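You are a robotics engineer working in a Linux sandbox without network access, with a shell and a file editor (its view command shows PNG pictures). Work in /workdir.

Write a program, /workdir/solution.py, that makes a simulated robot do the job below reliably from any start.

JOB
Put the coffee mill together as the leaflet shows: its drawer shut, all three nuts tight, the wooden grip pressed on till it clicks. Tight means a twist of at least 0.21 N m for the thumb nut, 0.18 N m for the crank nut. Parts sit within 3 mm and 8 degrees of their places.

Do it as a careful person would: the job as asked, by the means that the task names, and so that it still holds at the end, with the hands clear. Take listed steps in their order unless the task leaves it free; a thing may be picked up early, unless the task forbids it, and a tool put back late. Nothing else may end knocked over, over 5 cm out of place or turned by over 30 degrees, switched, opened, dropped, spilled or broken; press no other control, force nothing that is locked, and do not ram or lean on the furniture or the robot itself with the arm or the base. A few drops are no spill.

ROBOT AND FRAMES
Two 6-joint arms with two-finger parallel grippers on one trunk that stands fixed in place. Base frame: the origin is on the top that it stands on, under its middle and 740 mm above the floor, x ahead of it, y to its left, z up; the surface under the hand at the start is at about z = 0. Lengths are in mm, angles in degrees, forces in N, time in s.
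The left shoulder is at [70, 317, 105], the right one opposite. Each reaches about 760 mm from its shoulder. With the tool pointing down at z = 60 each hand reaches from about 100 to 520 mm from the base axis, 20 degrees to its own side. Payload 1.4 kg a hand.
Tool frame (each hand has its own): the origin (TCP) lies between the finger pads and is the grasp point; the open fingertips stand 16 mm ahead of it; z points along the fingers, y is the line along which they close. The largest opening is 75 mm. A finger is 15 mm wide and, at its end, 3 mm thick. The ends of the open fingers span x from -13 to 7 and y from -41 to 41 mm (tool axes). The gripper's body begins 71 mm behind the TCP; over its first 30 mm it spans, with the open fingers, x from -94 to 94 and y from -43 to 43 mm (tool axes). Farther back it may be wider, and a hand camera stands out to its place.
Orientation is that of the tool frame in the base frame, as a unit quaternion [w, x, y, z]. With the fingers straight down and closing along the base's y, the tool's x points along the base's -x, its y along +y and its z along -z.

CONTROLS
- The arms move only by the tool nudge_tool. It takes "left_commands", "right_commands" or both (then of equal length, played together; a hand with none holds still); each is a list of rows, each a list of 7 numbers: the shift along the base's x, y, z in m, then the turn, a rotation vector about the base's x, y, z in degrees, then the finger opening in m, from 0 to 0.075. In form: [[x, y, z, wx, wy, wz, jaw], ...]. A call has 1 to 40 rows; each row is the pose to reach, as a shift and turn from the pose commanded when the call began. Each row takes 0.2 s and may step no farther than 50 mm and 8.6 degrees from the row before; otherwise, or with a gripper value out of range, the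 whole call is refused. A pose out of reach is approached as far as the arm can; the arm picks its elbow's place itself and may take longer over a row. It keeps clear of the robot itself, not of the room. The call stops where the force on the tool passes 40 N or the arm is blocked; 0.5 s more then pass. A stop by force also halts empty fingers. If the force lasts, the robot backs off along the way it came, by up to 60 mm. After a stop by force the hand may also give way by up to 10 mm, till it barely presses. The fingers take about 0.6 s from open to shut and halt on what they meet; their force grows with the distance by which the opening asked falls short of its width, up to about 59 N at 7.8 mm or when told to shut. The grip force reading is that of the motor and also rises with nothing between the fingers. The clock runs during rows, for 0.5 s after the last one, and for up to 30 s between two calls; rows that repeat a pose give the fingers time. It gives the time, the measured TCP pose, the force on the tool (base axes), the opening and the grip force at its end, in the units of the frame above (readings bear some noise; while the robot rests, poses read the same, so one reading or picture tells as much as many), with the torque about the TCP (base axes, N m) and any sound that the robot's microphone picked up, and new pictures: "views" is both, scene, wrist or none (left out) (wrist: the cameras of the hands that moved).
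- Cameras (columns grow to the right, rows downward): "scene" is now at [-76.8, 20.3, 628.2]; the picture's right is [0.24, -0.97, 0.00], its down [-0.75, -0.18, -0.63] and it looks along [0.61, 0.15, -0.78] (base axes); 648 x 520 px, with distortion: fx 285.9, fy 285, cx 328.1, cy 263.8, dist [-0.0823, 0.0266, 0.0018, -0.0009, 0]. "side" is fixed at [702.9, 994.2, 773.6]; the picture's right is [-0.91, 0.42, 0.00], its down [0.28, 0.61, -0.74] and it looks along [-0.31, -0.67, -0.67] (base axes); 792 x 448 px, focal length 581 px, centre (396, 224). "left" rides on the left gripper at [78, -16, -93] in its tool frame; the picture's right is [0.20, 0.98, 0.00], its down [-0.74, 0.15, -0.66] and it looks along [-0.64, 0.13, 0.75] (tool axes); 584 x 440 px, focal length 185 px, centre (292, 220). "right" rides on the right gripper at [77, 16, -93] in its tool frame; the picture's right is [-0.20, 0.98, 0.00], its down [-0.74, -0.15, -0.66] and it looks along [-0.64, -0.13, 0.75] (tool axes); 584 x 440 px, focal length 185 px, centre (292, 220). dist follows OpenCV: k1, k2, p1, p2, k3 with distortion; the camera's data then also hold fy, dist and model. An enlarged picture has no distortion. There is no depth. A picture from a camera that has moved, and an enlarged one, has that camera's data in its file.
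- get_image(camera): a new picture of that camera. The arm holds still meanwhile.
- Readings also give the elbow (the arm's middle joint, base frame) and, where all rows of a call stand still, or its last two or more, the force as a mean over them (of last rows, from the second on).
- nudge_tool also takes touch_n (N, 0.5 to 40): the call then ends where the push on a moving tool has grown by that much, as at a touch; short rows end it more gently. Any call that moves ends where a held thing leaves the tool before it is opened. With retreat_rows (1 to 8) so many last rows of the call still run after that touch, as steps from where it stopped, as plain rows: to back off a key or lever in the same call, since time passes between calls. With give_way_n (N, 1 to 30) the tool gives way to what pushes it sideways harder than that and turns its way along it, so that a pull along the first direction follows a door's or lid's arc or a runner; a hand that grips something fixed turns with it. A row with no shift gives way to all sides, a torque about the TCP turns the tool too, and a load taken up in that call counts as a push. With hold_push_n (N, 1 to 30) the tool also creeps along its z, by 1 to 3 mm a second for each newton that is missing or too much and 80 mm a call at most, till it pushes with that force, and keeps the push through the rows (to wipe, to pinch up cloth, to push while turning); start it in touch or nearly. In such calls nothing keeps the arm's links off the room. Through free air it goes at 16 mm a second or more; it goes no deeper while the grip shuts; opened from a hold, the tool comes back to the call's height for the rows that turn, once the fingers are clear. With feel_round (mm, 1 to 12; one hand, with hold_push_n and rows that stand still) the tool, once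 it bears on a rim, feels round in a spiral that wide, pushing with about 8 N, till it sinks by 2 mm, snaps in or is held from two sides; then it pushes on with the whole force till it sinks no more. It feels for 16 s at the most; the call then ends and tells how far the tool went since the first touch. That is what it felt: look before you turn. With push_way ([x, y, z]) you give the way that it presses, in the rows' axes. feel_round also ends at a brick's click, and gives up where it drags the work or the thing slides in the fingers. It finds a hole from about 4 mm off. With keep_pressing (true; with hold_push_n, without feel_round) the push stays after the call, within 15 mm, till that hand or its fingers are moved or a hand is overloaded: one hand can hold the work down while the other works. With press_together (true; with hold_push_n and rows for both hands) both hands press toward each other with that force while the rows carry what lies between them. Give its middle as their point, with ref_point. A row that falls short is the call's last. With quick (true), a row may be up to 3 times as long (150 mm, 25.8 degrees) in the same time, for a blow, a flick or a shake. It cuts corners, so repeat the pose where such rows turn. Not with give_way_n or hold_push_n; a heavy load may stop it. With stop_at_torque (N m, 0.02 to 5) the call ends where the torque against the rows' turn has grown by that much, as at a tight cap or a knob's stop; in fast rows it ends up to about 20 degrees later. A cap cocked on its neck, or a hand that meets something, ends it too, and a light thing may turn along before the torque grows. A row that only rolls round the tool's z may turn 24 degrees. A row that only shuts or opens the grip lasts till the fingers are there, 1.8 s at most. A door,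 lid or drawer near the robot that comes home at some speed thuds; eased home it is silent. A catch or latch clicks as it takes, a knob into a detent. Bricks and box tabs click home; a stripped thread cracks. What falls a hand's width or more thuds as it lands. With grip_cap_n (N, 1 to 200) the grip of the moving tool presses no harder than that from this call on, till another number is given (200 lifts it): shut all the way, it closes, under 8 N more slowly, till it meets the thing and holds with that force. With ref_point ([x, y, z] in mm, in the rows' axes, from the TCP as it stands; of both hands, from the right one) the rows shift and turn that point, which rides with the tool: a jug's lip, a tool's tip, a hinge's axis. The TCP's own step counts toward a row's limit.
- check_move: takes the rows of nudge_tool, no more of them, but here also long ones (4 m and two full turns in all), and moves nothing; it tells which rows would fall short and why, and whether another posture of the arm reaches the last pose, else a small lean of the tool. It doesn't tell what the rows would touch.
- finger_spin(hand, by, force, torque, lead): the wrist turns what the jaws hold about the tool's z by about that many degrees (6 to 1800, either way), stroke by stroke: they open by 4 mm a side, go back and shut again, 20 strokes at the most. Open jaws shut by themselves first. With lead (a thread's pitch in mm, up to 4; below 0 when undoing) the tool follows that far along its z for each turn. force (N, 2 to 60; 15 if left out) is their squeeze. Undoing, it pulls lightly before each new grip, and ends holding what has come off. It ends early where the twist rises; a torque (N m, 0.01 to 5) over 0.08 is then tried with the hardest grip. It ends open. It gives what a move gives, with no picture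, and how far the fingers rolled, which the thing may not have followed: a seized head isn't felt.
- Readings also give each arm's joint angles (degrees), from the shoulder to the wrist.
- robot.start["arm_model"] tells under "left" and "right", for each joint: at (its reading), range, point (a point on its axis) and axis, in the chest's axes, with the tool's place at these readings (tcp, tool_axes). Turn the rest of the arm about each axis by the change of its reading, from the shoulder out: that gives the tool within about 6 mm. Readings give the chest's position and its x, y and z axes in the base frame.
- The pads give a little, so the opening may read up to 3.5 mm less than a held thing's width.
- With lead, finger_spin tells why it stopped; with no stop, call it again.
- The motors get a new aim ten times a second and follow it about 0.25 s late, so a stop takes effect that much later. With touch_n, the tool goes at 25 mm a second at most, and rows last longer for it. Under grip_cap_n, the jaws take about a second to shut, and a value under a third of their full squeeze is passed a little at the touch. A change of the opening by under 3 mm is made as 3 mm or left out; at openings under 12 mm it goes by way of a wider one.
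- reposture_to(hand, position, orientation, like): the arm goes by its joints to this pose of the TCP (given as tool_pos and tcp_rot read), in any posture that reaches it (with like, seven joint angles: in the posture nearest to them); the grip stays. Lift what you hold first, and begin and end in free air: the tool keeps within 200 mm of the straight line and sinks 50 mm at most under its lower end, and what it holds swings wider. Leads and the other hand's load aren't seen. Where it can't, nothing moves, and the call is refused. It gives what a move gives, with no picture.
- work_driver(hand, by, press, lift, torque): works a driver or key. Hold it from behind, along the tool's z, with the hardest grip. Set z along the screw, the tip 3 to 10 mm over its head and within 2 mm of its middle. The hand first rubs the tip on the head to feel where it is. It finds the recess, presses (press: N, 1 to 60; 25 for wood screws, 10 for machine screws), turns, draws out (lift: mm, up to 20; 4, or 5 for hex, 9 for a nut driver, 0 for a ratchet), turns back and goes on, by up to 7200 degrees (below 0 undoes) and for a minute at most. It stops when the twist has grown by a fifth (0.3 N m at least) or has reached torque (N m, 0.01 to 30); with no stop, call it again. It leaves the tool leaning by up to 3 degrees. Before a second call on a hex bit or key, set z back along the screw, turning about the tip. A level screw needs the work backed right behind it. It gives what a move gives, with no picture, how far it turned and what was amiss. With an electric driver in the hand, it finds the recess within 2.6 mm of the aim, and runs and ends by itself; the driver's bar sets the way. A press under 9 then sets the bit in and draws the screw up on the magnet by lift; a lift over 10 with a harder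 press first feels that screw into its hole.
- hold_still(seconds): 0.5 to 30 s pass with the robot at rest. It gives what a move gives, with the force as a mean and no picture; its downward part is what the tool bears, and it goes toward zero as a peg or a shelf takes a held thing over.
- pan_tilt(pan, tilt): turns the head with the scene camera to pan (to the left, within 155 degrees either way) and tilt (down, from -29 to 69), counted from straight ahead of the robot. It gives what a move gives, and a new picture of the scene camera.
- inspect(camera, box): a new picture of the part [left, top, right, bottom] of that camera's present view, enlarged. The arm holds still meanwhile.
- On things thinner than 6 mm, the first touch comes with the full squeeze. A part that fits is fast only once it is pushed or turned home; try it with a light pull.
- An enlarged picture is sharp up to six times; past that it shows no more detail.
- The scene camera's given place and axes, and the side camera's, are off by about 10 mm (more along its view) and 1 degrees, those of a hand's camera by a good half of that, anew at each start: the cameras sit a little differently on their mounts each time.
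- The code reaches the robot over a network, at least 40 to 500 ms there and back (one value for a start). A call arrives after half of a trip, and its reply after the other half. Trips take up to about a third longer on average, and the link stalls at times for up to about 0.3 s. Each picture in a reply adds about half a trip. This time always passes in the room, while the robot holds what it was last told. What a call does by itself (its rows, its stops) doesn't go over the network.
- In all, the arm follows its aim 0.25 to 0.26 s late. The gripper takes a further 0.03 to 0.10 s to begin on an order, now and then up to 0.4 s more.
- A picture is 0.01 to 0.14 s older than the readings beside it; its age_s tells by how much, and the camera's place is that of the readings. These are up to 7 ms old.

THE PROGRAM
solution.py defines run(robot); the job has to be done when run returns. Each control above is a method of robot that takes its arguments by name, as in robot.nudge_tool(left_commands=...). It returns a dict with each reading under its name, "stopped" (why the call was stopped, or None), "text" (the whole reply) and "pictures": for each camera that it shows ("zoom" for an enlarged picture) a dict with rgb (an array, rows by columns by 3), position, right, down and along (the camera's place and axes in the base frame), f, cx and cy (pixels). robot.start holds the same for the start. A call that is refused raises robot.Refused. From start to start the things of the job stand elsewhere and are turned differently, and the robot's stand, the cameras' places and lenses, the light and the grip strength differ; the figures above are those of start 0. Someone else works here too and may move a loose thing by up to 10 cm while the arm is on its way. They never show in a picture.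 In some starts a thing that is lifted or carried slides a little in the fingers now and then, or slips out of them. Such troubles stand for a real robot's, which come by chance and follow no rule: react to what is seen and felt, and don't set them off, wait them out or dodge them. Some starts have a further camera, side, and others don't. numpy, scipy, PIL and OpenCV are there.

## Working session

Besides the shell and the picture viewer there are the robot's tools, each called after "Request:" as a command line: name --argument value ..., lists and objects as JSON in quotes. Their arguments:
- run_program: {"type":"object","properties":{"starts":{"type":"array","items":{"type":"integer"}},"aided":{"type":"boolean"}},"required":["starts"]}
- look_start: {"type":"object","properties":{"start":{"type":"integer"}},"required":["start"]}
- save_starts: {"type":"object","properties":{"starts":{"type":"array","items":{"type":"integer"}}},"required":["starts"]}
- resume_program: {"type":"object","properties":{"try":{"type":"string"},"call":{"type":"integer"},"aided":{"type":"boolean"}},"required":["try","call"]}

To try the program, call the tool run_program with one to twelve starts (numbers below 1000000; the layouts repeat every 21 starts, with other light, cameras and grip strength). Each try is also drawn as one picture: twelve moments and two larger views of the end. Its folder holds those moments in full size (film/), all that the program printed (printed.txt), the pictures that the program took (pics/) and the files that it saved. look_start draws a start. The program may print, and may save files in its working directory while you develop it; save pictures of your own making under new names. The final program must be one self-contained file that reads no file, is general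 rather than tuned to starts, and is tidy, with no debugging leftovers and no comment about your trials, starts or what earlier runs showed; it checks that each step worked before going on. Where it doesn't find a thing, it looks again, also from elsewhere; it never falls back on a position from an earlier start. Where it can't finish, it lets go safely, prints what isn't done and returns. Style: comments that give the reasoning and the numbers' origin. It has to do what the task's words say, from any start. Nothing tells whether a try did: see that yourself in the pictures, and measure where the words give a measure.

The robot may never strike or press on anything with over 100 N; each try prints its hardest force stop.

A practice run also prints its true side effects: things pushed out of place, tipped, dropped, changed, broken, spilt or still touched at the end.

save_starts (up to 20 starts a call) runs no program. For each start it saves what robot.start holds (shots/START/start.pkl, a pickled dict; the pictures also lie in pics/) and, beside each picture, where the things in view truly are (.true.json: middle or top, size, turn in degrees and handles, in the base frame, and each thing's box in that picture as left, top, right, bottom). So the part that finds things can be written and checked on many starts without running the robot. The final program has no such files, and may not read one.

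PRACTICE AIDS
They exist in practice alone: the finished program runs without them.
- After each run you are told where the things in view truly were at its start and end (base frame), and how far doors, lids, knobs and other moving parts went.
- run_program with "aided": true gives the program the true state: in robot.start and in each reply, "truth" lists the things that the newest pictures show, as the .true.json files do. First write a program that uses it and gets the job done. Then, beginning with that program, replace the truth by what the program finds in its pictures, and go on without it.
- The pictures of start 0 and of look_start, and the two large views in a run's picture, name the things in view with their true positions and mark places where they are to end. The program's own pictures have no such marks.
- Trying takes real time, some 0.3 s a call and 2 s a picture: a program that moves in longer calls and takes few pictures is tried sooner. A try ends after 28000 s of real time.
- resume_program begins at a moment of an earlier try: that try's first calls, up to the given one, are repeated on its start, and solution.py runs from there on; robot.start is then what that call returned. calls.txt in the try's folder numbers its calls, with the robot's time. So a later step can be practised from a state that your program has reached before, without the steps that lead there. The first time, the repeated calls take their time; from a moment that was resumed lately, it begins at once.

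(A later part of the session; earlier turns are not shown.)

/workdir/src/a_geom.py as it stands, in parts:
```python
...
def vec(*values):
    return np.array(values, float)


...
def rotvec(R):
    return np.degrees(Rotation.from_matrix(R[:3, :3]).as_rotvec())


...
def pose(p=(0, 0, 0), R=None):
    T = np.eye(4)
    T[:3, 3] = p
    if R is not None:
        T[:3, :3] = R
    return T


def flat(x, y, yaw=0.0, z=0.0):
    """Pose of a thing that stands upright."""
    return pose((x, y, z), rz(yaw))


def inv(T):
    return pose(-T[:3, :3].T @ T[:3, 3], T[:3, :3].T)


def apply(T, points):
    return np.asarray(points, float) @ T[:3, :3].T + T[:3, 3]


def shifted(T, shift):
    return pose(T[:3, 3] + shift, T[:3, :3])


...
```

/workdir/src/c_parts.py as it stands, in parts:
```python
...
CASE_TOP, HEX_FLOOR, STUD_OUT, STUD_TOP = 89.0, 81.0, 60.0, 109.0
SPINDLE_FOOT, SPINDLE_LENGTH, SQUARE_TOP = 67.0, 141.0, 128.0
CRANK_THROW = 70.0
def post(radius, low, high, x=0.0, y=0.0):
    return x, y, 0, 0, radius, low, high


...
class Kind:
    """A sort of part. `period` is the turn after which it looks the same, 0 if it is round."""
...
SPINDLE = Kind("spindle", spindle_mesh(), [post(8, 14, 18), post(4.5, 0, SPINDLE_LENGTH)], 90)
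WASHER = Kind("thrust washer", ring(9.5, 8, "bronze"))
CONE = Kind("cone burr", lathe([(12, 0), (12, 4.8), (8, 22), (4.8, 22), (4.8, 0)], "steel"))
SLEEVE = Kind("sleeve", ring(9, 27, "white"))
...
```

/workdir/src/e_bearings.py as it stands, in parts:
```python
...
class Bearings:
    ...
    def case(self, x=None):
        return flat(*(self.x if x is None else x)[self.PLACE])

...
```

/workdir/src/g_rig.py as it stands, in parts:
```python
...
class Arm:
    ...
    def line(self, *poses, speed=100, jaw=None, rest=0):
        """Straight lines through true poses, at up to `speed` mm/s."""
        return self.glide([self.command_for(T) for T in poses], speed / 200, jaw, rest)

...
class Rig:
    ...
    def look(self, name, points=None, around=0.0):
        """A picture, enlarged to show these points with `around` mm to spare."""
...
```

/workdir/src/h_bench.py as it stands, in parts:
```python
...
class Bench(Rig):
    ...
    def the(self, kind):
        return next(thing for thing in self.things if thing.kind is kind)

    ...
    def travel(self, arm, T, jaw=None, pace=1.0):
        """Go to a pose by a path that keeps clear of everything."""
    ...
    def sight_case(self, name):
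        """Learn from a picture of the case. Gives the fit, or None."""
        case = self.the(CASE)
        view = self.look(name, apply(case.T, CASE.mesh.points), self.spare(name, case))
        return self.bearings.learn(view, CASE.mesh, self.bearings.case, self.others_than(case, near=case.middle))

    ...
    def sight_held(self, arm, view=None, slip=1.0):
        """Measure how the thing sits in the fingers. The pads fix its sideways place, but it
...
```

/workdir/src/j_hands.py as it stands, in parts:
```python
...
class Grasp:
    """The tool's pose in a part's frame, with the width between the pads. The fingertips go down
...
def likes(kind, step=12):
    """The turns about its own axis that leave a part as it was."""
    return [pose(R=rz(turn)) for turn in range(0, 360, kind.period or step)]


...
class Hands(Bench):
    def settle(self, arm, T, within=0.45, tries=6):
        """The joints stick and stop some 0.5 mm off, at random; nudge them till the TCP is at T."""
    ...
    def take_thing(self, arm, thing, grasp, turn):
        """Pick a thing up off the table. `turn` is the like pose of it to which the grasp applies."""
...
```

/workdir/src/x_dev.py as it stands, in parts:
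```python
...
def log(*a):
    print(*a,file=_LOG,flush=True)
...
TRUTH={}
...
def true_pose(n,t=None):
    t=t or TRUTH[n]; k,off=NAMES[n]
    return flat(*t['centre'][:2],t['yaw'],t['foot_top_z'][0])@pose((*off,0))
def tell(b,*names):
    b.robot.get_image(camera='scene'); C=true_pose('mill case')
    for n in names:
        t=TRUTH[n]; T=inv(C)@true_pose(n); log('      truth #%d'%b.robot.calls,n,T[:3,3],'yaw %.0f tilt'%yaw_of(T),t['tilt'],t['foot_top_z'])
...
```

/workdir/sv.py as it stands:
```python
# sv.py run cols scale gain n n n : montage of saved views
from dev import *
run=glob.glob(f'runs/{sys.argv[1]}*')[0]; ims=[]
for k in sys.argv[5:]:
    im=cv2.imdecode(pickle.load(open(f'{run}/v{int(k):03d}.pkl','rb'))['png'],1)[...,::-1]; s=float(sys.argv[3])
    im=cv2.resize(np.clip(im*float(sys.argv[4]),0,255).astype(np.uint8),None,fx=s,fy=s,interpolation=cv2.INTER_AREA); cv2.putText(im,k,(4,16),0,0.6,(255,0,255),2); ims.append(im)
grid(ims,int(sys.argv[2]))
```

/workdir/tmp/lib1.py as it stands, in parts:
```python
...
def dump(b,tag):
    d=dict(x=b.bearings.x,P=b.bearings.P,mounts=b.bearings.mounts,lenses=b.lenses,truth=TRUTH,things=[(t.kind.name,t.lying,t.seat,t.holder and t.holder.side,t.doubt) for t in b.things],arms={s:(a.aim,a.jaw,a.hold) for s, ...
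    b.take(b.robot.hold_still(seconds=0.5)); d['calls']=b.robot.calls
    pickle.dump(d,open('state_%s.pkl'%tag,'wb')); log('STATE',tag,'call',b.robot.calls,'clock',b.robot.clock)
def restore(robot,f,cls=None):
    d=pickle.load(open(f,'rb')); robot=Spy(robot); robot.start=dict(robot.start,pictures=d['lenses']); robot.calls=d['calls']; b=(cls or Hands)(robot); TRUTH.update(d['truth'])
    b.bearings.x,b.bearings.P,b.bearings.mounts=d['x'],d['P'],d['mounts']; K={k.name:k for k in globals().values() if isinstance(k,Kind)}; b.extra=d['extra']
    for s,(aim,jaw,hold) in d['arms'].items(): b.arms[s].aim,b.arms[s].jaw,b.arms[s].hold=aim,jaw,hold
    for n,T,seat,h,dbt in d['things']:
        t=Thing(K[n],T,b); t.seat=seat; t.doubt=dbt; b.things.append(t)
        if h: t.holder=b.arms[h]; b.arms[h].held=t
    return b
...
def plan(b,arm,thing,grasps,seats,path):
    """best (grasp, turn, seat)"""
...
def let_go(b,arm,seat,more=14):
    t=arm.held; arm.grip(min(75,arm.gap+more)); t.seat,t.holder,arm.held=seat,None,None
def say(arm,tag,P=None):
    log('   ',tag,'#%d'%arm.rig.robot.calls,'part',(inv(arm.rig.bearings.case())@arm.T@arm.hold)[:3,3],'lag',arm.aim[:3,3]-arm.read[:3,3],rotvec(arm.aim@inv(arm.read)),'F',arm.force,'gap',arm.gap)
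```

```bash
cd /workdir && cat runs/012_start13/log.txt; ls runs/012_start13; cat runs/012_start13/replies.txt | cut -c1-200; ./py sv.py 012 3 0.8 1.3 0 1 2 3 4 5
```

```text
PLAN spindle (np.float64(38.9), 30, 311, 357)
    sight_loose v0 #49 ['spindle', 'left'] 0.68 n581 s1.0 [ 2.16 -1.38  0.17  0.05 -0.09  4.91]
    sight_held v1 #54 ['left'] 0.67 n445 s1.5 [-0.64  0.98 -1.09 -1.55 -2.36 -1.38]
[42.48  0.   84.02] [39.52  0.98 87.07] [ 0.22 -2.92  1.33]
    sight_case v3 #57 ['left'] 0.78 n238 s1.8 [-0.22 -0.45  0.31  0.02  0.04 -0.01]
    sight_held v4 #58 ['left'] 0.75 n434 s1.6 [ 0.54  0.    1.86 -0.15  1.77 -1.43]
    hover #65 part [ 0.65 -0.52 84.23] lag [ 0.99 -0.21  0.6 ] [ 0.05 -0.37  0.06] F [ 2.3 -1.2  1.7] gap 5.2
      truth #66 steel spindle [ 2.12 -0.22 84.  ] yaw 43 tilt 1 [84.0, 225.0]
    11 #67 part [ 1.88 -2.15 80.74] lag [ 2.27 -0.84 -2.44] [ 0.11 -0.21  0.12] F [ 0.1 -0.3  6.9] gap 5.2
    5 #68 part [-5.2   5.89 79.2 ] lag [-5.14 -0.14 -6.63] [0.14 1.9  0.22] F [-0.2  0.  12.8] gap 5.2
    0 #69 part [-11.39  12.38  77.77] lag [-11.66   0.26  -9.92] [0.06 3.49 0.16] F [-0.1 -0.1 13.2] gap 5.2
    -2 #70 part [-14.49  15.35  72.73] lag [-15.46   0.26  -6.81] [0.03 3.8  0.08] F [ 2.8 -0.2  1.6] gap 5.2
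      truth #71 steel spindle [-8.49  7.56 74.  ] yaw 45 tilt 10 [74.0, 216.0]
STATE spindle_in call 72 clock 90.6
      truth #75 steel spindle [-7.07  6.14 72.  ] yaw 45 tilt 9 [72.0, 214.0]
STATE spindle call 77 clock 95.1
calls.txt
film
film.png
log.txt
pics
printed.txt
replies.txt
solution.py
state_spindle.pkl
state_spindle_in.pkl
v000.pkl
v001.pkl
v002.pkl
v003.pkl
v004.pkl
v005.pkl
#48 63.1 nudge_tool [29] ["left joints allow a turn about the tool's z of: [100.0, -160.0]"]
#49 63.1 inspect ['left', 4] []
#50 65.5 nudge_tool [7] ["left joints allow a turn about the tool's z of: [110.0, -150.0]"]
#51 66.6 nudge_tool [2] ["left joints allow a turn about the tool's z of: [110.0, -150.0]"]
#52 67.8 nudge_tool [2] ["left joints allow a turn about the tool's z of: [110.0, -150.0]"]
#53 69.7 nudge_tool [6] ["left joints allow a turn about the tool's z of: [110.0, -150.0]"]
#54 69.7 inspect ['left', 4] []
#55 69.7 inspect ['left', 4] []
#56 73.3 nudge_tool [12] ["left joints allow a turn about the tool's z of: [130.0, -120.0]"]
#57 73.3 inspect ['left', 4] []
#58 73.3 inspect ['left', 4] []
#59 76.2 nudge_tool [8] ["left joints allow a turn about the tool's z of: [130.0, -120.0]"]
#60 77.3 nudge_tool [2] ["left joints allow a turn about the tool's z of: [130.0, -120.0]"]
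#61 78.4 nudge_tool [2] ["left joints allow a turn about the tool's z of: [130.0, -120.0]"]
#62 79.4 nudge_tool [2] ["left joints allow a turn about the tool's z of: [130.0, -120.0]"]
#63 80.5 nudge_tool [2] ["left joints allow a turn about the tool's z of: [130.0, -120.0]"]
#64 81.6 nudge_tool [2] ["left joints allow a turn about the tool's z of: [130.0, -120.0]"]
#65 82.6 nudge_tool [2] ["left joints allow a turn about the tool's z of: [130.0, -120.0]"]
#66 82.6 get_image ['scene'] []
#67 84.7 nudge_tool [6] ["left joints allow a turn about the tool's z of: [130.0, -120.0]"]
#68 86.3 nudge_tool [5] ["left joints allow a turn about the tool's z of: [130.0, -120.0]"]
#69 88.0 nudge_tool [5] ["left joints allow a turn about the tool's z of: [130.0, -120.0]"]
#70 89.2 nudge_tool [3] ["left joints allow a turn about the tool's z of: [130.0, -120.0]"]
#71 89.2 get_image ['scene'] []
#72 90.6 hold_still [0.5] []
#73 91.8 nudge_tool [2] ["left joints allow a turn about the tool's z of: [130.0, -120.0]"]
#74 93.5 nudge_tool [5] ["left joints allow a turn about the tool's z of: [130.0, -120.0]"]
#75 93.5 get_image ['scene'] []
#76 93.5 inspect ['left', 4] []
#77 95.1 hold_still [0.5] []
```

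View /workdir/tmp/a.png

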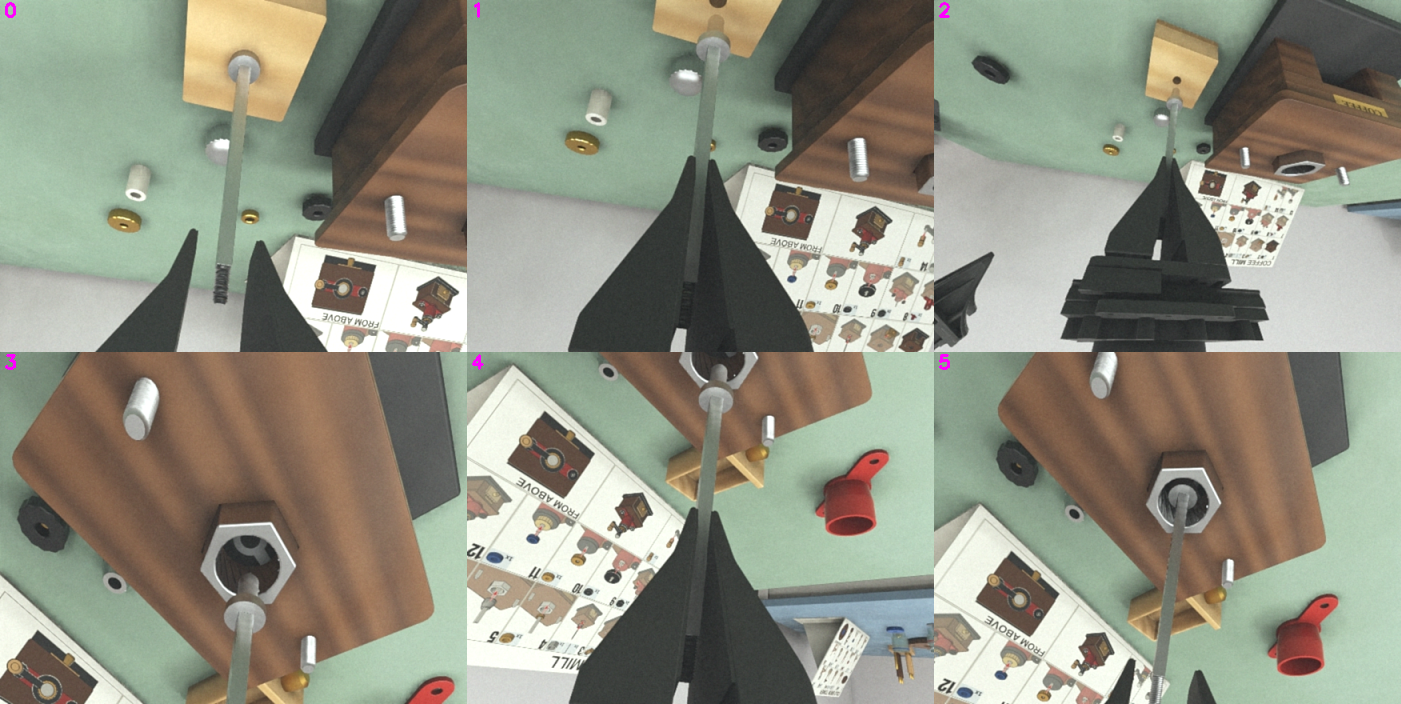

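```bash
cd /workdir && cat >> tmp/lib1.py <<'E'
def part_at(arm): return (inv(arm.rig.bearings.case())@arm.T@arm.hold)[:3,3]
def peck_map(b,a,T,gate,n,r,sink=3.0,up=3.0,seed=0):
    rng=np.random.default_rng(seed); out=[]
    for k in range(n):
        o=vec(*rng.uniform(-r,r,2),0); a.line(shifted(T,o+(gate+up)*Z),speed=30,rest=1); p0=part_at(a)
        a.line(shifted(T,o+(gate-sink)*Z),speed=20,rest=1); p1=part_at(a)
        log('   peck',p0,p1,'lag',a.aim[:3,3]-a.read[:3,3],'F',a.force); out.append((p1,o))
        a.line(shifted(T,o+(gate+up)*Z),speed=40)
    return out
E
cat > tmp/e7.py <<'E'
def run(robot):
    b=restore(robot,'/workdir/runs/009_start13/state_burr.pkl'); a=b.arms['left']; B=b.bearings
    t=b.the(SPINDLE); g,turn,seat=plan(b,a,t,[Grasp(6,72,25,l,0,cost=l/3) for l in (10,15,20,25,30,35)],[pose((0,0,SPINDLE_FOOT))@k for k in likes(WASHER)],[(0,0,0),(0,0,45)])
    b.take_thing(a,t,g,turn); log(inv(g.tool)[:3,3],a.hold[:3,3],rotvec(a.hold@g.tool))
    b.travel(a,B.case()@seat@pose((0,0,42))@inv(a.hold)); f=b.sight_case('left'); b.sight_held(a)
    T=f.T@seat@inv(a.hold); a.line(shifted(T,17*Z),speed=30,rest=1); b.settle(a,shifted(T,17*Z)); say(a,'hover'); tell(b,'steel spindle'); b.look('left',apply(B.case(),(0,0,90)),25)
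    out=peck_map(b,a,T,14,24,1.6)
    b.sight_held(a); tell(b,'steel spindle')
    o=min(out,key=lambda x:x[0][2])[1]
    for k in range(8):
        a.line(shifted(T,o+17*Z),speed=30,rest=1); a.line(shifted(T,o+11*Z),speed=20,rest=1); say(a,'try')
        if part_at(a)[2]<79.3: break
    for dz in (7,3,0,-2):
        a.line(shifted(T,o+dz*Z),speed=15,rest=1); say(a,dz)
    tell(b,'steel spindle'); let_go(b,a,seat,20); a.line(shifted(a.aimed,70*Z)); tell(b,'steel spindle'); b.look('left',t.middle,80); dump(b,'spindle')
E
./mk tmp/lib1.py tmp/e7.py
```

```text
(no output)
```

Request:
resume_program --try "009_start13" --call 47 --aided true

```text
start 13: the program ran to its end; ended at 187 s after 104 calls; force stops 0; side effects: none; picture: runs/013_start13/film.png
truly, at the start (base frame, mm): mill case middle [348.0, 288.0, 55.0], turned -135.0 degrees; grounds drawer middle [540.0, 315.0, 22.0], turned -132.0 degrees; outer burr middle [339.0, 437.0, 11.0], turned -32.0 degrees; steel spindle middle [253.0, 190.0, 81.0], turned -139.0 degrees; thrust washer middle [408.0, 84.0, 4.0], turned -47.0 degrees; cone burr middle [442.0, 199.0, 11.0], turned 55.0 degrees; spindle sleeve middle [296.0, 40.0, 14.0], turned -130.0 degrees; red hopper middle [562.0, 491.0, 29.0], turned 4.0 degrees; hopper cover middle [232.0, 568.0, 8.0], turned 107.0 degrees; notched grind ring middle [340.0, -47.0, 6.0], turned 134.0 degrees; lock ring middle [131.0, 128.0, 4.0], turned 63.0 degrees; crank arm middle [217.0, 332.0, 14.0], turned -108.0 degrees; thumb nut middle [139.0, -9.0, 8.0], turned -131.0 degrees; thumb nut middle [419.0, 154.0, 8.0], turned 62.0 degrees; crank nut middle [306.0, 131.0, 10.0], turned -130.0 degrees; wooden crank grip middle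 [145.0, 230.0, 13.0], turned -35.0 degrees
truly, at the end (base frame, mm): mill case middle [348.0, 289.0, 55.0], turned -135.0 degrees; grounds drawer middle [540.0, 315.0, 22.0], turned -132.0 degrees; outer burr middle [353.0, 283.0, 92.0], turned -75.0 degrees; steel spindle middle [354.0, 283.0, 136.0], turned -90.0 degrees; thrust washer middle [408.0, 84.0, 4.0], turned -47.0 degrees; cone burr middle [442.0, 199.0, 11.0], turned 55.0 degrees; spindle sleeve middle [296.0, 40.0, 14.0], turned -130.0 degrees; red hopper middle [562.0, 491.0, 29.0], turned 4.0 degrees; hopper cover middle [232.0, 568.0, 8.0], turned 107.0 degrees; notched grind ring middle [340.0, -47.0, 6.0], turned 134.0 degrees; lock ring middle [131.0, 128.0, 4.0], turned 63.0 degrees; crank arm middle [217.0, 332.0, 14.0], turned -108.0 degrees; thumb nut middle [139.0, -9.0, 8.0], turned -131.0 degrees; thumb nut middle [419.0, 154.0, 8.0], turned 62.0 degrees; crank nut middle [306.0, 131.0, 10.0], turned -130.0 degrees; wooden crank grip middle [144.0, 227.0, 13.0], turned -103.0 degrees
```

```bash
cd /workdir && cat runs/013_start13/log.txt
```

```text
PLAN spindle (np.float64(29.8), 25, 311, 357)
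    sight_loose v0 #49 ['spindle', 'left'] 0.68 n353 s0.6 [ 2.48 -1.35  0.06 -0.06 -0.01  1.14]
    sight_held v1 #53 ['left'] 0.68 n433 s1.0 [-0.21  0.75  0.54 -0.42 -0.64 -0.89]
[32.6   0.   82.11] [31.55  0.58 81.98] [ 0.26 -0.91  0.88]
    sight_case v2 #55 ['left'] 0.77 n153 s1.4 [-0.19 -0.1   0.31  0.03  0.02  0.05]
    sight_held v3 #56 ['left'] 0.72 n426 s1.2 [-0.26 -0.05  0.78  0.12  0.44 -1.5 ]
    hover #63 part [ 0.03  0.42 84.39] lag [0.43 0.01 0.71] [0.02 0.04 0.1 ] F [ 0.9  0.1 -1.5] gap 5.2
      truth #64 steel spindle [ 1.41  0.49 83.  ] yaw 44 tilt 0 [83.0, 224.0]
   peck [ 0.93  0.09 83.98] [ 0.05  0.47 79.  ] lag [ 0.29 -0.43 -0.67] F [ 2.6  0.6 -0.3]
   peck [ 2.48  0.3  83.99] [ 2.82 -0.41 81.3 ] lag [ 0.9   0.06 -2.96] F [-1.5 -0.2 13.1]
   peck [-1.26 -1.82 83.28] [-1.48 -0.17 78.7 ] lag [ 0.14  0.02 -0.37] F [ 2.3 -0.6  0.4]
   peck [-0.48 -0.15 84.2 ] [-0.51  0.48 78.3 ] lag [-0.21  0.54  0.03] F [1.2 0.7 0.6]
   peck [ 0.53 -1.16 83.49] [-1.23 -1.   80.12] lag [ 0.28 -0.4  -1.77] F [ 0.1 -0.6  3. ]
   peck [ 0.75  0.3  84.29] [ 0.23  1.32 78.58] lag [ 0.17 -0.39 -0.27] F [-2.8  1.1 -1. ]
   peck [ 0.24  1.03 84.49] [-0.16  1.15 78.29] lag [ 0.3  -0.69  0.03] F [0.3 0.5 0.5]
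   peck [ 0.16  0.96 84.09] [ 0.05  0.69 78.48] lag [ 0.29 -0.34 -0.17] F [ 2.3 -0.1  0.8]
   peck [-0.23 -0.22 84.18] [-1.1  -0.05 78.49] lag [ 0.41 -0.67 -0.17] F [ 1.9 -1.2  1.9]
   peck [ 1.34 -1.5  83.48] [-0.18  0.43 78.22] lag [-0.69 -0.14  0.13] F [2.  0.4 1.4]
   peck [ 2.19 -0.55 84.19] [ 3.07 -1.28 81.19] lag [ 1.65  0.   -2.87] F [ 0.1  0.7 10.9]
   peck [ 0.4  -0.36 83.99] [ 0.68 -1.66 81.09] lag [ 2.19 -0.23 -2.77] F [ 0.3 -0.5  8.8]
   peck [ 0.75 -0.15 83.59] [ 1.51 -0.47 81.2 ] lag [ 1.92  0.33 -2.87] F [0.3 1.  9.9]
   peck [-1.75 -1.59 83.58] [-1.01  0.22 78.09] lag [0.63 0.74 0.23] F [1.4 0.2 1.4]
   peck [-0.87 -0.11 84.41] [ 0.67 -1.46 81.31] lag [ 2.24 -0.22 -2.97] F [ 0.7 -0.3 10.4]
   peck [ 0.37 -0.81 84.2 ] [ 1.26 -1.15 81.4 ] lag [ 2.46 -0.35 -3.07] F [-0.8  0.9 11. ]
   peck [ 0.71 -1.6  83.29] [ 1.47 -2.18 81.4 ] lag [ 1.48  0.22 -3.07] F [ 0.6  0.1 10. ]
   peck [ 1.12 -0.46 83.89] [ 1.28 -1.3  81.21] lag [ 2.14 -0.7  -2.87] F [-1.   0.4  9.5]
   peck [ 0.15 -1.31 84.59] [-0.49 -1.83 81.01] lag [ 1.2  -0.35 -2.67] F [-2.5 -0.2  8.5]
   peck [-0.51  0.29 83.59] [-1.02  0.53 78.28] lag [ 0.14 -0.85  0.03] F [1.9 0.6 0.7]
   peck [-0.36  0.57 83.69] [-0.71  0.31 78.1 ] lag [-0.42 -0.97  0.23] F [ 1.4 -0.9  0. ]
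   peck [ 0.13 -0.38 83.6 ] [ 1.09 -0.74 81.1 ] lag [ 1.76 -0.32 -2.77] F [ 0.   0.1 10.4]
   peck [-0.32 -2.2  83.89] [-0.52 -2.66 81.31] lag [ 1.4  -1.05 -2.97] F [-2.1  0.1  7.9]
   peck [ 0.56 -0.62 83.79] [ 1.42 -2.26 81.1 ] lag [ 1.88 -0.2  -2.77] F [ 0.5 -0.3  9.4]
    sight_held v5 #138 ['left'] 0.67 n419 s1.5 [-0.26 -0.05 -2.5   0.59 -1.94 -0.09]
      truth #139 steel spindle [ 2.12 -3.05 84.  ] yaw 45 tilt 0 [84.0, 225.0]
    try #141 part [-3.85 -0.96 78.71] lag [ 2.13 -0.96 -2.77] [-0.13  0.26 -0.15] F [-0.8 -1.3 10. ] gap 5.2
    7 #142 part [-6.    2.36 78.05] lag [-0.38 -0.16 -5.97] [-0.11  1.18 -0.05] F [-2.7  0.9 14.6] gap 5.2
    3 #143 part [-13.93  10.08  76.24] lag [-8.49 -0.36 -7.76] [-0.01  3.18 -0.09] F [ 0.5 -1.2  5.3] gap 5.2
    0 #144 part [-13.6   11.47  69.04] lag [-9.89  0.44 -3.66] [ 0.26  2.73 -0.11] F [2.9 0.2 1.1] gap 5.2
    -2 #145 part [-13.39  11.29  67.42] lag [-9.8   0.44 -4.05] [ 0.27  2.61 -0.15] F [ 3.  -0.3  4.4] gap 5.2
      truth #146 steel spindle [-5.66  6.14 69.  ] yaw 45 tilt 8 [69.0, 211.0]
      truth #149 steel spindle [ 0.    0.49 65.  ] yaw 45 tilt 0 [65.0, 206.0]
STATE spindle call 151 clock 187.2
```

```bash
cd /workdir && sed -i 's/SQUARE_TOP = 67.0/SQUARE_TOP = 65.0/' src/c_parts.py && cat > tmp/e7.py <<'E'
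def ring_on(b,a,t,name,grasps,z,release,pecks=0):
    B=b.bearings; top=206
    g,turn,seat=plan(b,a,t,grasps,[pose((0,0,z))@k for k in likes(WASHER)],[(0,0,top+8-z),(0,0,top+20-z)]) if False else plan2(b,a,t,grasps,z,release)
    b.take_thing(a,t,g,turn); log(inv(g.tool)[:3,3],a.hold[:3,3],rotvec(a.hold@g.tool),a.gap)
    b.travel(a,B.case()@seat@pose((0,0,top+12-z))@inv(a.hold)); f=b.sight_case('left'); b.sight_held(a); b.look('left',apply(B.case(),(0,0,top)),25)
    T=(f.T if f else B.case())@seat@inv(a.hold); H=top-z
    a.line(shifted(T,(H+3)*Z),speed=30,rest=1); b.settle(a,shifted(T,(H+3)*Z)); say(a,'hover'); tell(b,name,'steel spindle')
    if pecks: peck_map(b,a,T,H,pecks,3.5); tell(b,name,'steel spindle')
    for dz in (H+3,H-3,H-10,H-16,H-22,H-32,release-z):
        a.line(shifted(T,dz*Z),speed=25,rest=1); say(a,dz+z)
        if a.aim[2,3]-a.read[2,3]<-2.5: break
    tell(b,name,'steel spindle'); b.look('left',t.middle,30); let_go(b,a,seat,10); tell(b,name,'steel spindle')
    a.line(shifted(a.aimed,(top+15-a.T[2,3]+15)*Z)); tell(b,name,'steel spindle'); dump(b,t.kind.name.split()[-1])
def plan2(b,arm,thing,grasps,z,release):
    sp=b.the(SPINDLE); sp.kind=Kind('x',SPINDLE.mesh,[post(3,0,141)]); r=plan(b,arm,thing,grasps,[pose((0,0,z))@k for k in likes(WASHER)],[(0,0,226-z),(0,0,release-z)]); sp.kind=SPINDLE; return r
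def run(robot):
    b=restore(robot,'/workdir/runs/013_start13/state_spindle.pkl'); a=b.arms['left']; B=b.bearings
    b.the(SPINDLE).seat=flat(0,0,45,65)
    ring_on(b,a,b.the(WASHER),'thrust washer',[Grasp(19,1.5,6,l) for l in (30,35,40)],85,140,pecks=12)
    ring_on(b,a,b.the(CONE),'cone burr',[Grasp(24,1.0,4,l) for l in (30,35,40)],93,140)
    ring_on(b,a,b.the(SLEEVE),'spindle sleeve',[Grasp(18,8,14,l) for l in (30,35,40)],115,135)
E
./mk tmp/lib1.py tmp/e7.py
```

```text
(no output)
```

Request:
resume_program --try "013_start13" --call 151 --aided true

```text
start 13: the program ran to its end; ended at 332 s after 122 calls; force stops 0; side effects: none; picture: runs/014_start13/film.png
truly, at the start (base frame, mm): mill case middle [348.0, 288.0, 55.0], turned -135.0 degrees; grounds drawer middle [540.0, 315.0, 22.0], turned -132.0 degrees; outer burr middle [339.0, 437.0, 11.0], turned -32.0 degrees; steel spindle middle [253.0, 190.0, 81.0], turned -139.0 degrees; thrust washer middle [408.0, 84.0, 4.0], turned -47.0 degrees; cone burr middle [442.0, 199.0, 11.0], turned 55.0 degrees; spindle sleeve middle [296.0, 40.0, 14.0], turned -130.0 degrees; red hopper middle [562.0, 491.0, 29.0], turned 4.0 degrees; hopper cover middle [232.0, 568.0, 8.0], turned 107.0 degrees; notched grind ring middle [340.0, -47.0, 6.0], turned 134.0 degrees; lock ring middle [131.0, 128.0, 4.0], turned 63.0 degrees; crank arm middle [217.0, 332.0, 14.0], turned -108.0 degrees; thumb nut middle [139.0, -9.0, 8.0], turned -131.0 degrees; thumb nut middle [419.0, 154.0, 8.0], turned 62.0 degrees; crank nut middle [306.0, 131.0, 10.0], turned -130.0 degrees; wooden crank grip middle [145.0, 230.0, 13.0], turned -35.0 degrees
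truly, at the end (base frame, mm): mill case middle [348.0, 288.0, 55.0], turned -135.0 degrees; grounds drawer middle [540.0, 315.0, 22.0], turned -132.0 degrees; outer burr middle [353.0, 283.0, 92.0], turned -75.0 degrees; steel spindle middle [354.0, 283.0, 136.0], turned -90.0 degrees; thrust washer middle [338.0, 288.0, 106.0], turned -176.0 degrees; cone burr middle [177.0, 191.0, 11.0], turned -27.0 degrees; spindle sleeve middle [345.0, 283.0, 209.0], turned -88.0 degrees; red hopper middle [562.0, 491.0, 29.0], turned 4.0 degrees; hopper cover middle [232.0, 568.0, 8.0], turned 107.0 degrees; notched grind ring middle [340.0, -47.0, 6.0], turned 134.0 degrees; lock ring middle [131.0, 128.0, 4.0], turned 63.0 degrees; crank arm middle [217.0, 332.0, 14.0], turned -108.0 degrees; thumb nut middle [139.0, -9.0, 8.0], turned -131.0 degrees; thumb nut middle [419.0, 154.0, 8.0], turned 62.0 degrees; crank nut middle [306.0, 131.0, 10.0], turned -130.0 degrees; wooden crank grip middle [144.0, 227.0, 13.0], turned -103.0 degrees
```

```bash
cd /workdir && cat runs/014_start13/log.txt; tail -5 runs/014_start13/printed.txt
```

```text
PLAN thrust washer (np.float64(27.8), 35, 325, 357)
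    sight_loose v0 #153 ['thrust washer', 'left'] 0.58 n324 s1.0 [-0.81 -1.86 -0.43 -0.05  0.14  3.2 ]
    sight_held v1 #159 ['left'] 0.62 n246 s1.9 [ 2.93 -1.66  0.28 -0.37  0.76  0.35]
[ 3.37  0.   18.62] [ 1.4   0.2  20.23] [ 0.09  0.42 -0.66] 17.4
    sight_case v2 #161 ['left'] 0.73 n129 s1.7 [-0.32 -0.51 -0.18  0.02  0.11 -0.07]
    sight_held v3 #162 ['left'] 0.63 n328 s1.8 [ 2.52  0.32 -0.99  0.05  3.21  0.26]
    hover #168 part [  0.54   0.25 208.7 ] lag [ 0.34 -0.17  0.34] [-0.09 -0.27  0.01] F [2.7 0.3 1.5] gap 17.4
      truth #169 thrust washer [  3.54  -1.64 209.  ] yaw 118 tilt 4 [209.0, 219.0]
      truth #169 steel spindle [ 0.    0.49 65.  ] yaw 45 tilt 0 [65.0, 206.0]
   peck [  1.51   1.08 208.8 ] [  0.14   1.75 203.79] lag [-0.45 -0.75 -0.92] F [0.8 0.4 3. ]
   peck [  4.69   0.35 208.83] [  4.49   0.12 204.16] lag [-0.4  -0.63 -1.3 ] F [ 3.6 -1.4  3.4]
   peck [ -2.72  -1.73 208.1 ] [ -4.39   0.11 203.63] lag [-1.25 -0.54 -0.74] F [1.2 0.4 1.3]
   peck [ -1.87  -1.53 208.84] [ -2.65   0.18 204.25] lag [-1.48 -0.62 -1.33] F [ 1.  -0.6  2.8]
   peck [ -2.48  -2.34 208.69] [ -3.34  -1.07 204.15] lag [-1.54 -0.47 -1.24] F [ 1.9 -0.5  3.1]
   peck [  1.63   3.08 208.02] [  1.01   3.84 204.15] lag [-0.09 -0.54 -1.31] F [1.4 0.2 2.9]
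   peck [  1.54   2.88 208.65] [ -0.8    4.86 204.24] lag [-1.7  -0.82 -1.32] F [1.6 0.  2.6]
   peck [ -0.12   2.08 208.75] [ -0.25   2.61 204.17] lag [-0.7  -1.02 -1.32] F [ 0.9 -1.   2.8]
   peck [ -2.04   1.84 209.15] [ -1.69   0.02 202.55] lag [ 0.92 -1.25  0.17] F [ 1.8 -1.7  2. ]
   peck [  1.17  -0.44 208.85] [ -0.16   1.29 203.96] lag [-2.61 -0.17 -1.02] F [1.6 0.6 4. ]
   peck [  4.68  -0.22 208.93] [  3.25   0.07 203.9 ] lag [-1.3  -0.77 -1.  ] F [ 1.7 -0.6  3.2]
   peck [ -1.03  -0.85 208.12] [ -1.25  -0.63 202.48] lag [ 0.37 -0.7   0.27] F [ 1.8 -0.9  1.5]
      truth #206 thrust washer [  2.12  -1.64 209.  ] yaw 118 tilt 4 [209.0, 219.0]
      truth #206 steel spindle [ 0.    0.49 65.  ] yaw 45 tilt 0 [65.0, 206.0]
    209 #207 part [ -0.18  -0.23 208.86] lag [-0.29 -0.74 -0.05] [-0.2  -0.04 -0.04] F [1.8 0.2 1.3] gap 17.4
    203 #208 part [ -1.51   0.48 203.85] lag [-1.62 -1.13 -0.92] [-0.14  0.44 -0.25] F [1.3 0.2 3.7] gap 17.4
    196 #209 part [ -5.29   5.43 203.2 ] lag [-7.35 -0.33 -6.8 ] [-0.01  2.27 -0.07] F [0.7 0.1 5.1] gap 17.4
      truth #210 thrust washer [ -2.12   4.02 204.  ] yaw 118 tilt 7 [204.0, 215.0]
      truth #210 steel spindle [-2.12  4.02 65.  ] yaw 45 tilt 4 [65.0, 207.0]
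      truth #213 thrust washer [  2.83  -3.76 192.  ] yaw 103 tilt 65 [192.0, 215.0]
      truth #213 steel spindle [ 0.71 -0.22 65.  ] yaw 45 tilt 0 [65.0, 206.0]
      truth #215 thrust washer [  2.12  -3.05 192.  ] yaw 103 tilt 65 [192.0, 215.0]
      truth #215 steel spindle [ 0.    0.49 65.  ] yaw 45 tilt 0 [65.0, 206.0]
STATE washer call 216 clock 269.6
PLAN cone burr (np.float64(26.8), 35, 31, 357)
    sight_loose v6 #218 ['cone burr', 'left'] 0.59 n290 s0.7 [ 0.33  0.48  0.37 -0.08  0.03  0.16]
    sight_held v7 #223 ['left'] 0.70 n241 s1.0 [ 0.4   0.84 -0.78 -0.09 -0.19  0.23]
[ 2.85  0.   18.37] [ 2.18  0.5  19.34] [ 0.02  0.14 -0.17] 22.1
    sight_case v8 #225 ['left'] 0.75 n84 s2.0 [-0.54 -0.3   0.02  0.05  0.13 -0.01]
    sight_held v9 #226 ['left'] 0.69 n427 s0.3 [ 0.23 -0.02 -0.09  0.24  0.1  -0.2 ]
    hover #234 part [  0.28   0.19 210.04] lag [-5.9   0.41 -4.69] [ 0.    1.95 -0.07] F [0.7 1.  4.3] gap 22.1
      truth #235 cone burr [  1.41  -0.93 210.  ] yaw 155 tilt 2 [210.0, 233.0]
      truth #235 steel spindle [-0.71  1.19 65.  ] yaw 45 tilt 1 [65.0, 206.0]
    209 #236 part [ -1.43   2.11 210.37] lag [-2.79  0.25 -1.18] [-0.08  0.95 -0.19] F [-0.2 -0.3 -1.2] gap 22.1
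    203 #237 part [ -4.66   5.17 209.53] lag [-6.91  0.15 -6.05] [ 0.    2.38 -0.24] F [0.7 0.5 6.6] gap 22.1
      truth #238 cone burr [ -3.54   4.02 210.  ] yaw 155 tilt 2 [210.0, 233.0]
      truth #238 steel spindle [-3.54  4.02 65.  ] yaw 45 tilt 5 [65.0, 207.0]
   #240 298s nudge_tool None ["left joints allow a turn about the tool's z of: [120.0, -120.0]", 'heard: thud, thud, thud']
      truth #241 cone burr [197.99 -50.43   1.  ] yaw 125 tilt 165 [1.0, 30.0]
      truth #241 steel spindle [-0.71 -0.22 65.  ] yaw 45 tilt 0 [65.0, 206.0]
      truth #243 cone burr [189.5  -60.33   0.  ] yaw 108 tilt 180 [0.0, 22.0]
      truth #243 steel spindle [-0.71 -0.22 65.  ] yaw 45 tilt 0 [65.0, 206.0]
STATE burr call 244 clock 301.0
PLAN sleeve (np.float64(34.2), 40, 314, 357)
    sight_loose v12 #246 ['sleeve', 'left'] 0.66 n444 s1.3 [ 2.48 -0.53 -0.12 -0.25  0.02 -2.62]
    sight_held v13 #252 ['left'] 0.72 n183 s1.5 [0.91 0.14 1.68 0.45 0.2  0.01]
[ 9.47  0.   22.41] [ 9.29  0.8  21.01] [-0.24  0.58  0.06] 16.6
    sight_case v14 #254 ['left'] None
    sight_held v15 #255 ['left'] 0.74 n183 s0.1 [ 0.06  0.02 -0.01 -0.1   0.03  0.15]
    hover #263 part [  0.15  -0.26 208.78] lag [ 1.27 -0.54  0.14] [ 0.04 -0.22 -0.26] F [ 0.1  0.  -0.9] gap 16.6
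      truth #264 spindle sleeve [  2.12  -1.64 209.  ] yaw 49 tilt 0 [209.0, 236.0]
      truth #264 steel spindle [-0.71 -0.22 65.  ] yaw 45 tilt 0 [65.0, 206.0]
    209 #265 part [ -0.12  -1.1  208.98] lag [ 0.61 -0.87 -0.01] [ 0.07 -0.22 -0.35] F [ 1.9 -1.1  1.7] gap 16.6
    203 #266 part [ -1.42   0.33 205.65] lag [-1.11 -0.76 -2.59] [ 0.1   0.43 -0.35] F [ 1.8 -0.2  3.4] gap 16.6
      truth #267 spindle sleeve [  0.    -0.93 206.  ] yaw 49 tilt 1 [206.0, 233.0]
      truth #267 steel spindle [-1.41  0.49 65.  ] yaw 45 tilt 1 [65.0, 206.0]
      truth #270 spindle sleeve [  5.66  -6.59 193.  ] yaw 47 tilt 47 [193.0, 225.0]
      truth #270 steel spindle [-0.71 -0.22 65.  ] yaw 45 tilt 0 [65.0, 206.0]
      truth #272 spindle sleeve [  5.66  -6.59 193.  ] yaw 47 tilt 47 [193.0, 225.0]
      truth #272 steel spindle [-0.71 -0.22 65.  ] yaw 45 tilt 0 [65.0, 206.0]
STATE sleeve call 273 clock 332.3
```

```bash
cd /workdir && ./py sv.py 014 3 0.8 1.3 0 1 2 3 4 5 10 11 17
```

```text
(no output)
```

View /workdir/tmp/a.png

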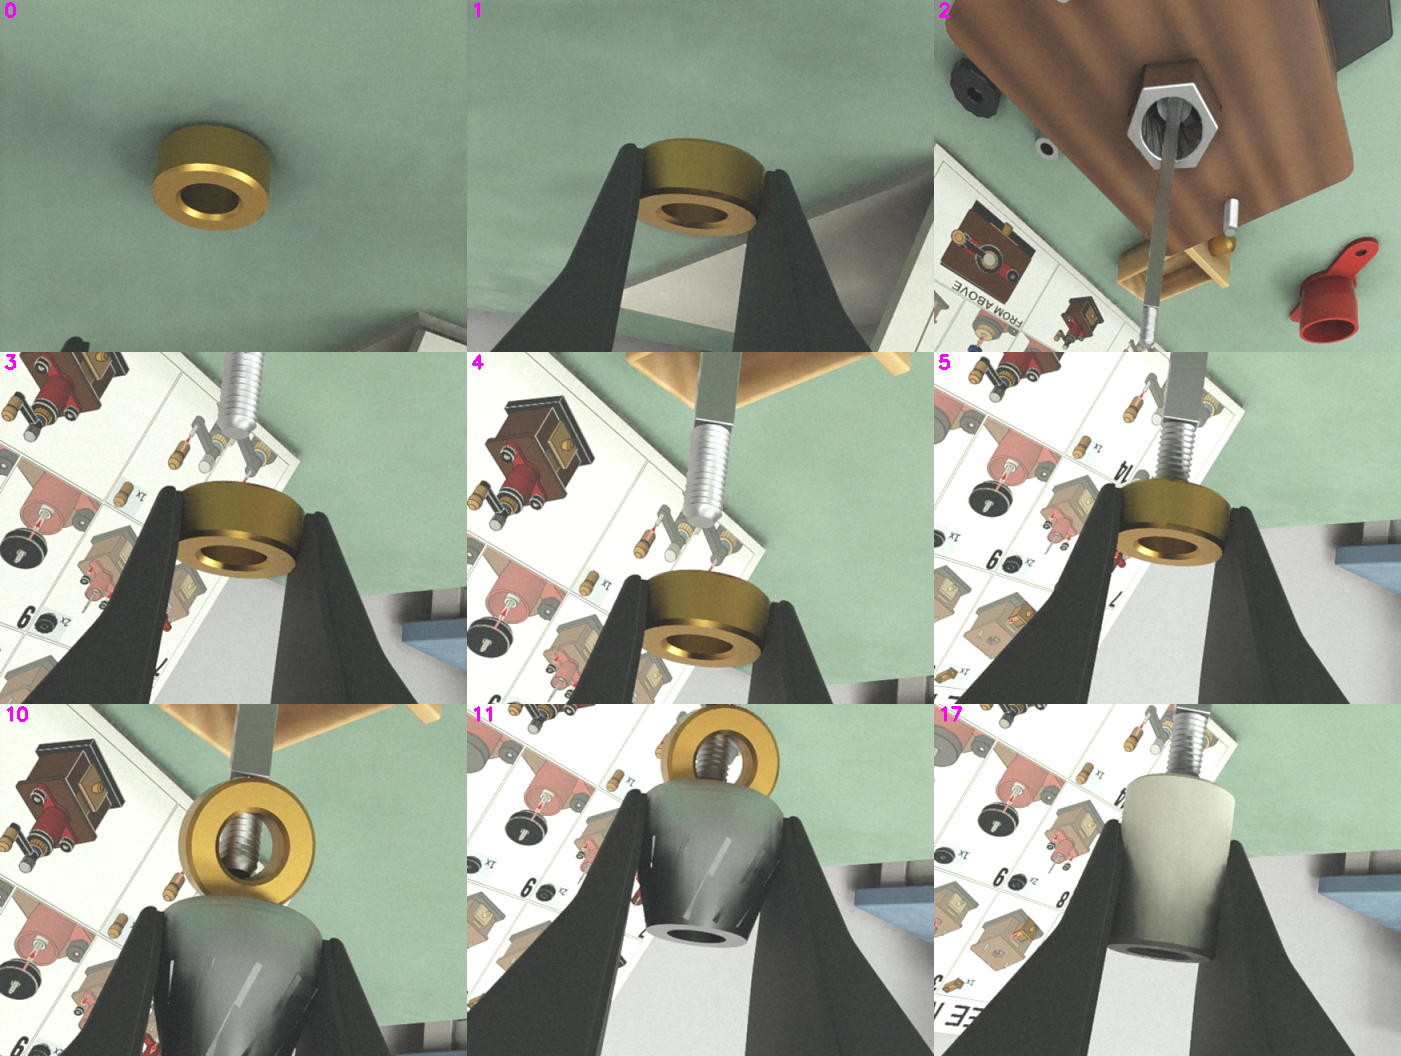

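```bash
cd /workdir && cat >> tmp/lib1.py <<'E'
def tr(b,n):
    b.robot.get_image(camera='scene'); return (inv(b.bearings.case())@true_pose(n))[:3,3]
def plan2(b,arm,thing,grasps,z,release):
    sp=b.the(SPINDLE); sp.kind=Kind('x',SPINDLE.mesh,[post(3,0,141)]); r=plan(b,arm,thing,grasps,[pose((0,0,z))@k for k in likes(WASHER)],[(0,0,226-z),(0,0,release-z)]); sp.kind=SPINDLE; return r
E
cat > tmp/e7.py <<'E'
def run(robot):
    b=restore(robot,'/workdir/runs/013_start13/state_spindle.pkl'); a=b.arms['left']; B=b.bearings
    b.the(SPINDLE).seat=flat(0,0,45,65); t=b.the(WASHER); name='thrust washer'; z=85; top=206
    g,turn,seat=plan2(b,a,t,[Grasp(19,1.5,6,l) for l in (30,35,40)],z,140)
    b.sight_held=lambda arm: b.look('left',t.middle,20)
    b.take_thing(a,t,g,turn); log(inv(g.tool)[:3,3],a.hold[:3,3],rotvec(a.hold@g.tool),a.gap)
    T=B.case()@seat@inv(a.hold); H=top-z
    b.travel(a,shifted(T,(H+12)*Z)); dump(b,'hover')
    for h in (60,30,6): a.line(shifted(T,(H+h)*Z),rest=1); b.look('left',apply(B.case(),(0,0,top-5)),20); b.look('left',apply(B.case(),(0,0,top-50)),70); log(h,part_at(a),tr(b,name))
    rng=np.random.default_rng(1)
    for k in range(36):
        o=vec(*rng.uniform(-2.8,2.8,2),0)
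        a.line(shifted(T,o+(H+9)*Z),shifted(T,o+(H+2)*Z),speed=40,rest=1); p0=part_at(a); t0=tr(b,name)
        a.line(shifted(T,o+(H-3.5)*Z),speed=20,rest=1); p1=part_at(a); lag=a.aim[:3,3]-a.read[:3,3]; F=a.force[2]; t1=tr(b,name)
        log('   peck',p0,p1,t0-p0,t1-p1,'lag %.1f F %.1f'%(lag[2],F),(inv(B.case())@true_pose('steel spindle'))[:2,3],TRUTH['steel spindle']['tilt'])
        a.line(shifted(a.aimed,8*Z),speed=40)
E
./mk tmp/lib1.py tmp/e7.py
```

```text
(no output)
```

Request:
resume_program --try "013_start13" --call 151 --aided true

```text
start 13: the program ran to its end; ended at 395 s after 202 calls; force stops 0; side effects: mill washer is still touched; picture: runs/015_start13/film.png
truly, at the start (base frame, mm): mill case middle [348.0, 288.0, 55.0], turned -135.0 degrees; grounds drawer middle [540.0, 315.0, 22.0], turned -132.0 degrees; outer burr middle [339.0, 437.0, 11.0], turned -32.0 degrees; steel spindle middle [253.0, 190.0, 81.0], turned -139.0 degrees; thrust washer middle [408.0, 84.0, 4.0], turned -47.0 degrees; cone burr middle [442.0, 199.0, 11.0], turned 55.0 degrees; spindle sleeve middle [296.0, 40.0, 14.0], turned -130.0 degrees; red hopper middle [562.0, 491.0, 29.0], turned 4.0 degrees; hopper cover middle [232.0, 568.0, 8.0], turned 107.0 degrees; notched grind ring middle [340.0, -47.0, 6.0], turned 134.0 degrees; lock ring middle [131.0, 128.0, 4.0], turned 63.0 degrees; crank arm middle [217.0, 332.0, 14.0], turned -108.0 degrees; thumb nut middle [139.0, -9.0, 8.0], turned -131.0 degrees; thumb nut middle [419.0, 154.0, 8.0], turned 62.0 degrees; crank nut middle [306.0, 131.0, 10.0], turned -130.0 degrees; wooden crank grip middle [145.0, 230.0, 13.0], turned -35.0 degrees
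truly, at the end (base frame, mm): mill case middle [348.0, 289.0, 55.0], turned -135.0 degrees; grounds drawer middle [540.0, 315.0, 22.0], turned -132.0 degrees; outer burr middle [353.0, 283.0, 92.0], turned -75.0 degrees; steel spindle middle [354.0, 283.0, 136.0], turned -90.0 degrees; thrust washer middle [352.0, 283.0, 215.0], turned -17.0 degrees; cone burr middle [442.0, 199.0, 11.0], turned 55.0 degrees; spindle sleeve middle [296.0, 40.0, 14.0], turned -130.0 degrees; red hopper middle [562.0, 491.0, 29.0], turned 4.0 degrees; hopper cover middle [232.0, 568.0, 8.0], turned 107.0 degrees; notched grind ring middle [340.0, -47.0, 6.0], turned 134.0 degrees; lock ring middle [131.0, 128.0, 4.0], turned 63.0 degrees; crank arm middle [217.0, 332.0, 14.0], turned -108.0 degrees; thumb nut middle [139.0, -9.0, 8.0], turned -131.0 degrees; thumb nut middle [419.0, 154.0, 8.0], turned 62.0 degrees; crank nut middle [306.0, 131.0, 10.0], turned -130.0 degrees; wooden crank grip middle [144.0, 227.0, 13.0], turned -103.0 degrees
```

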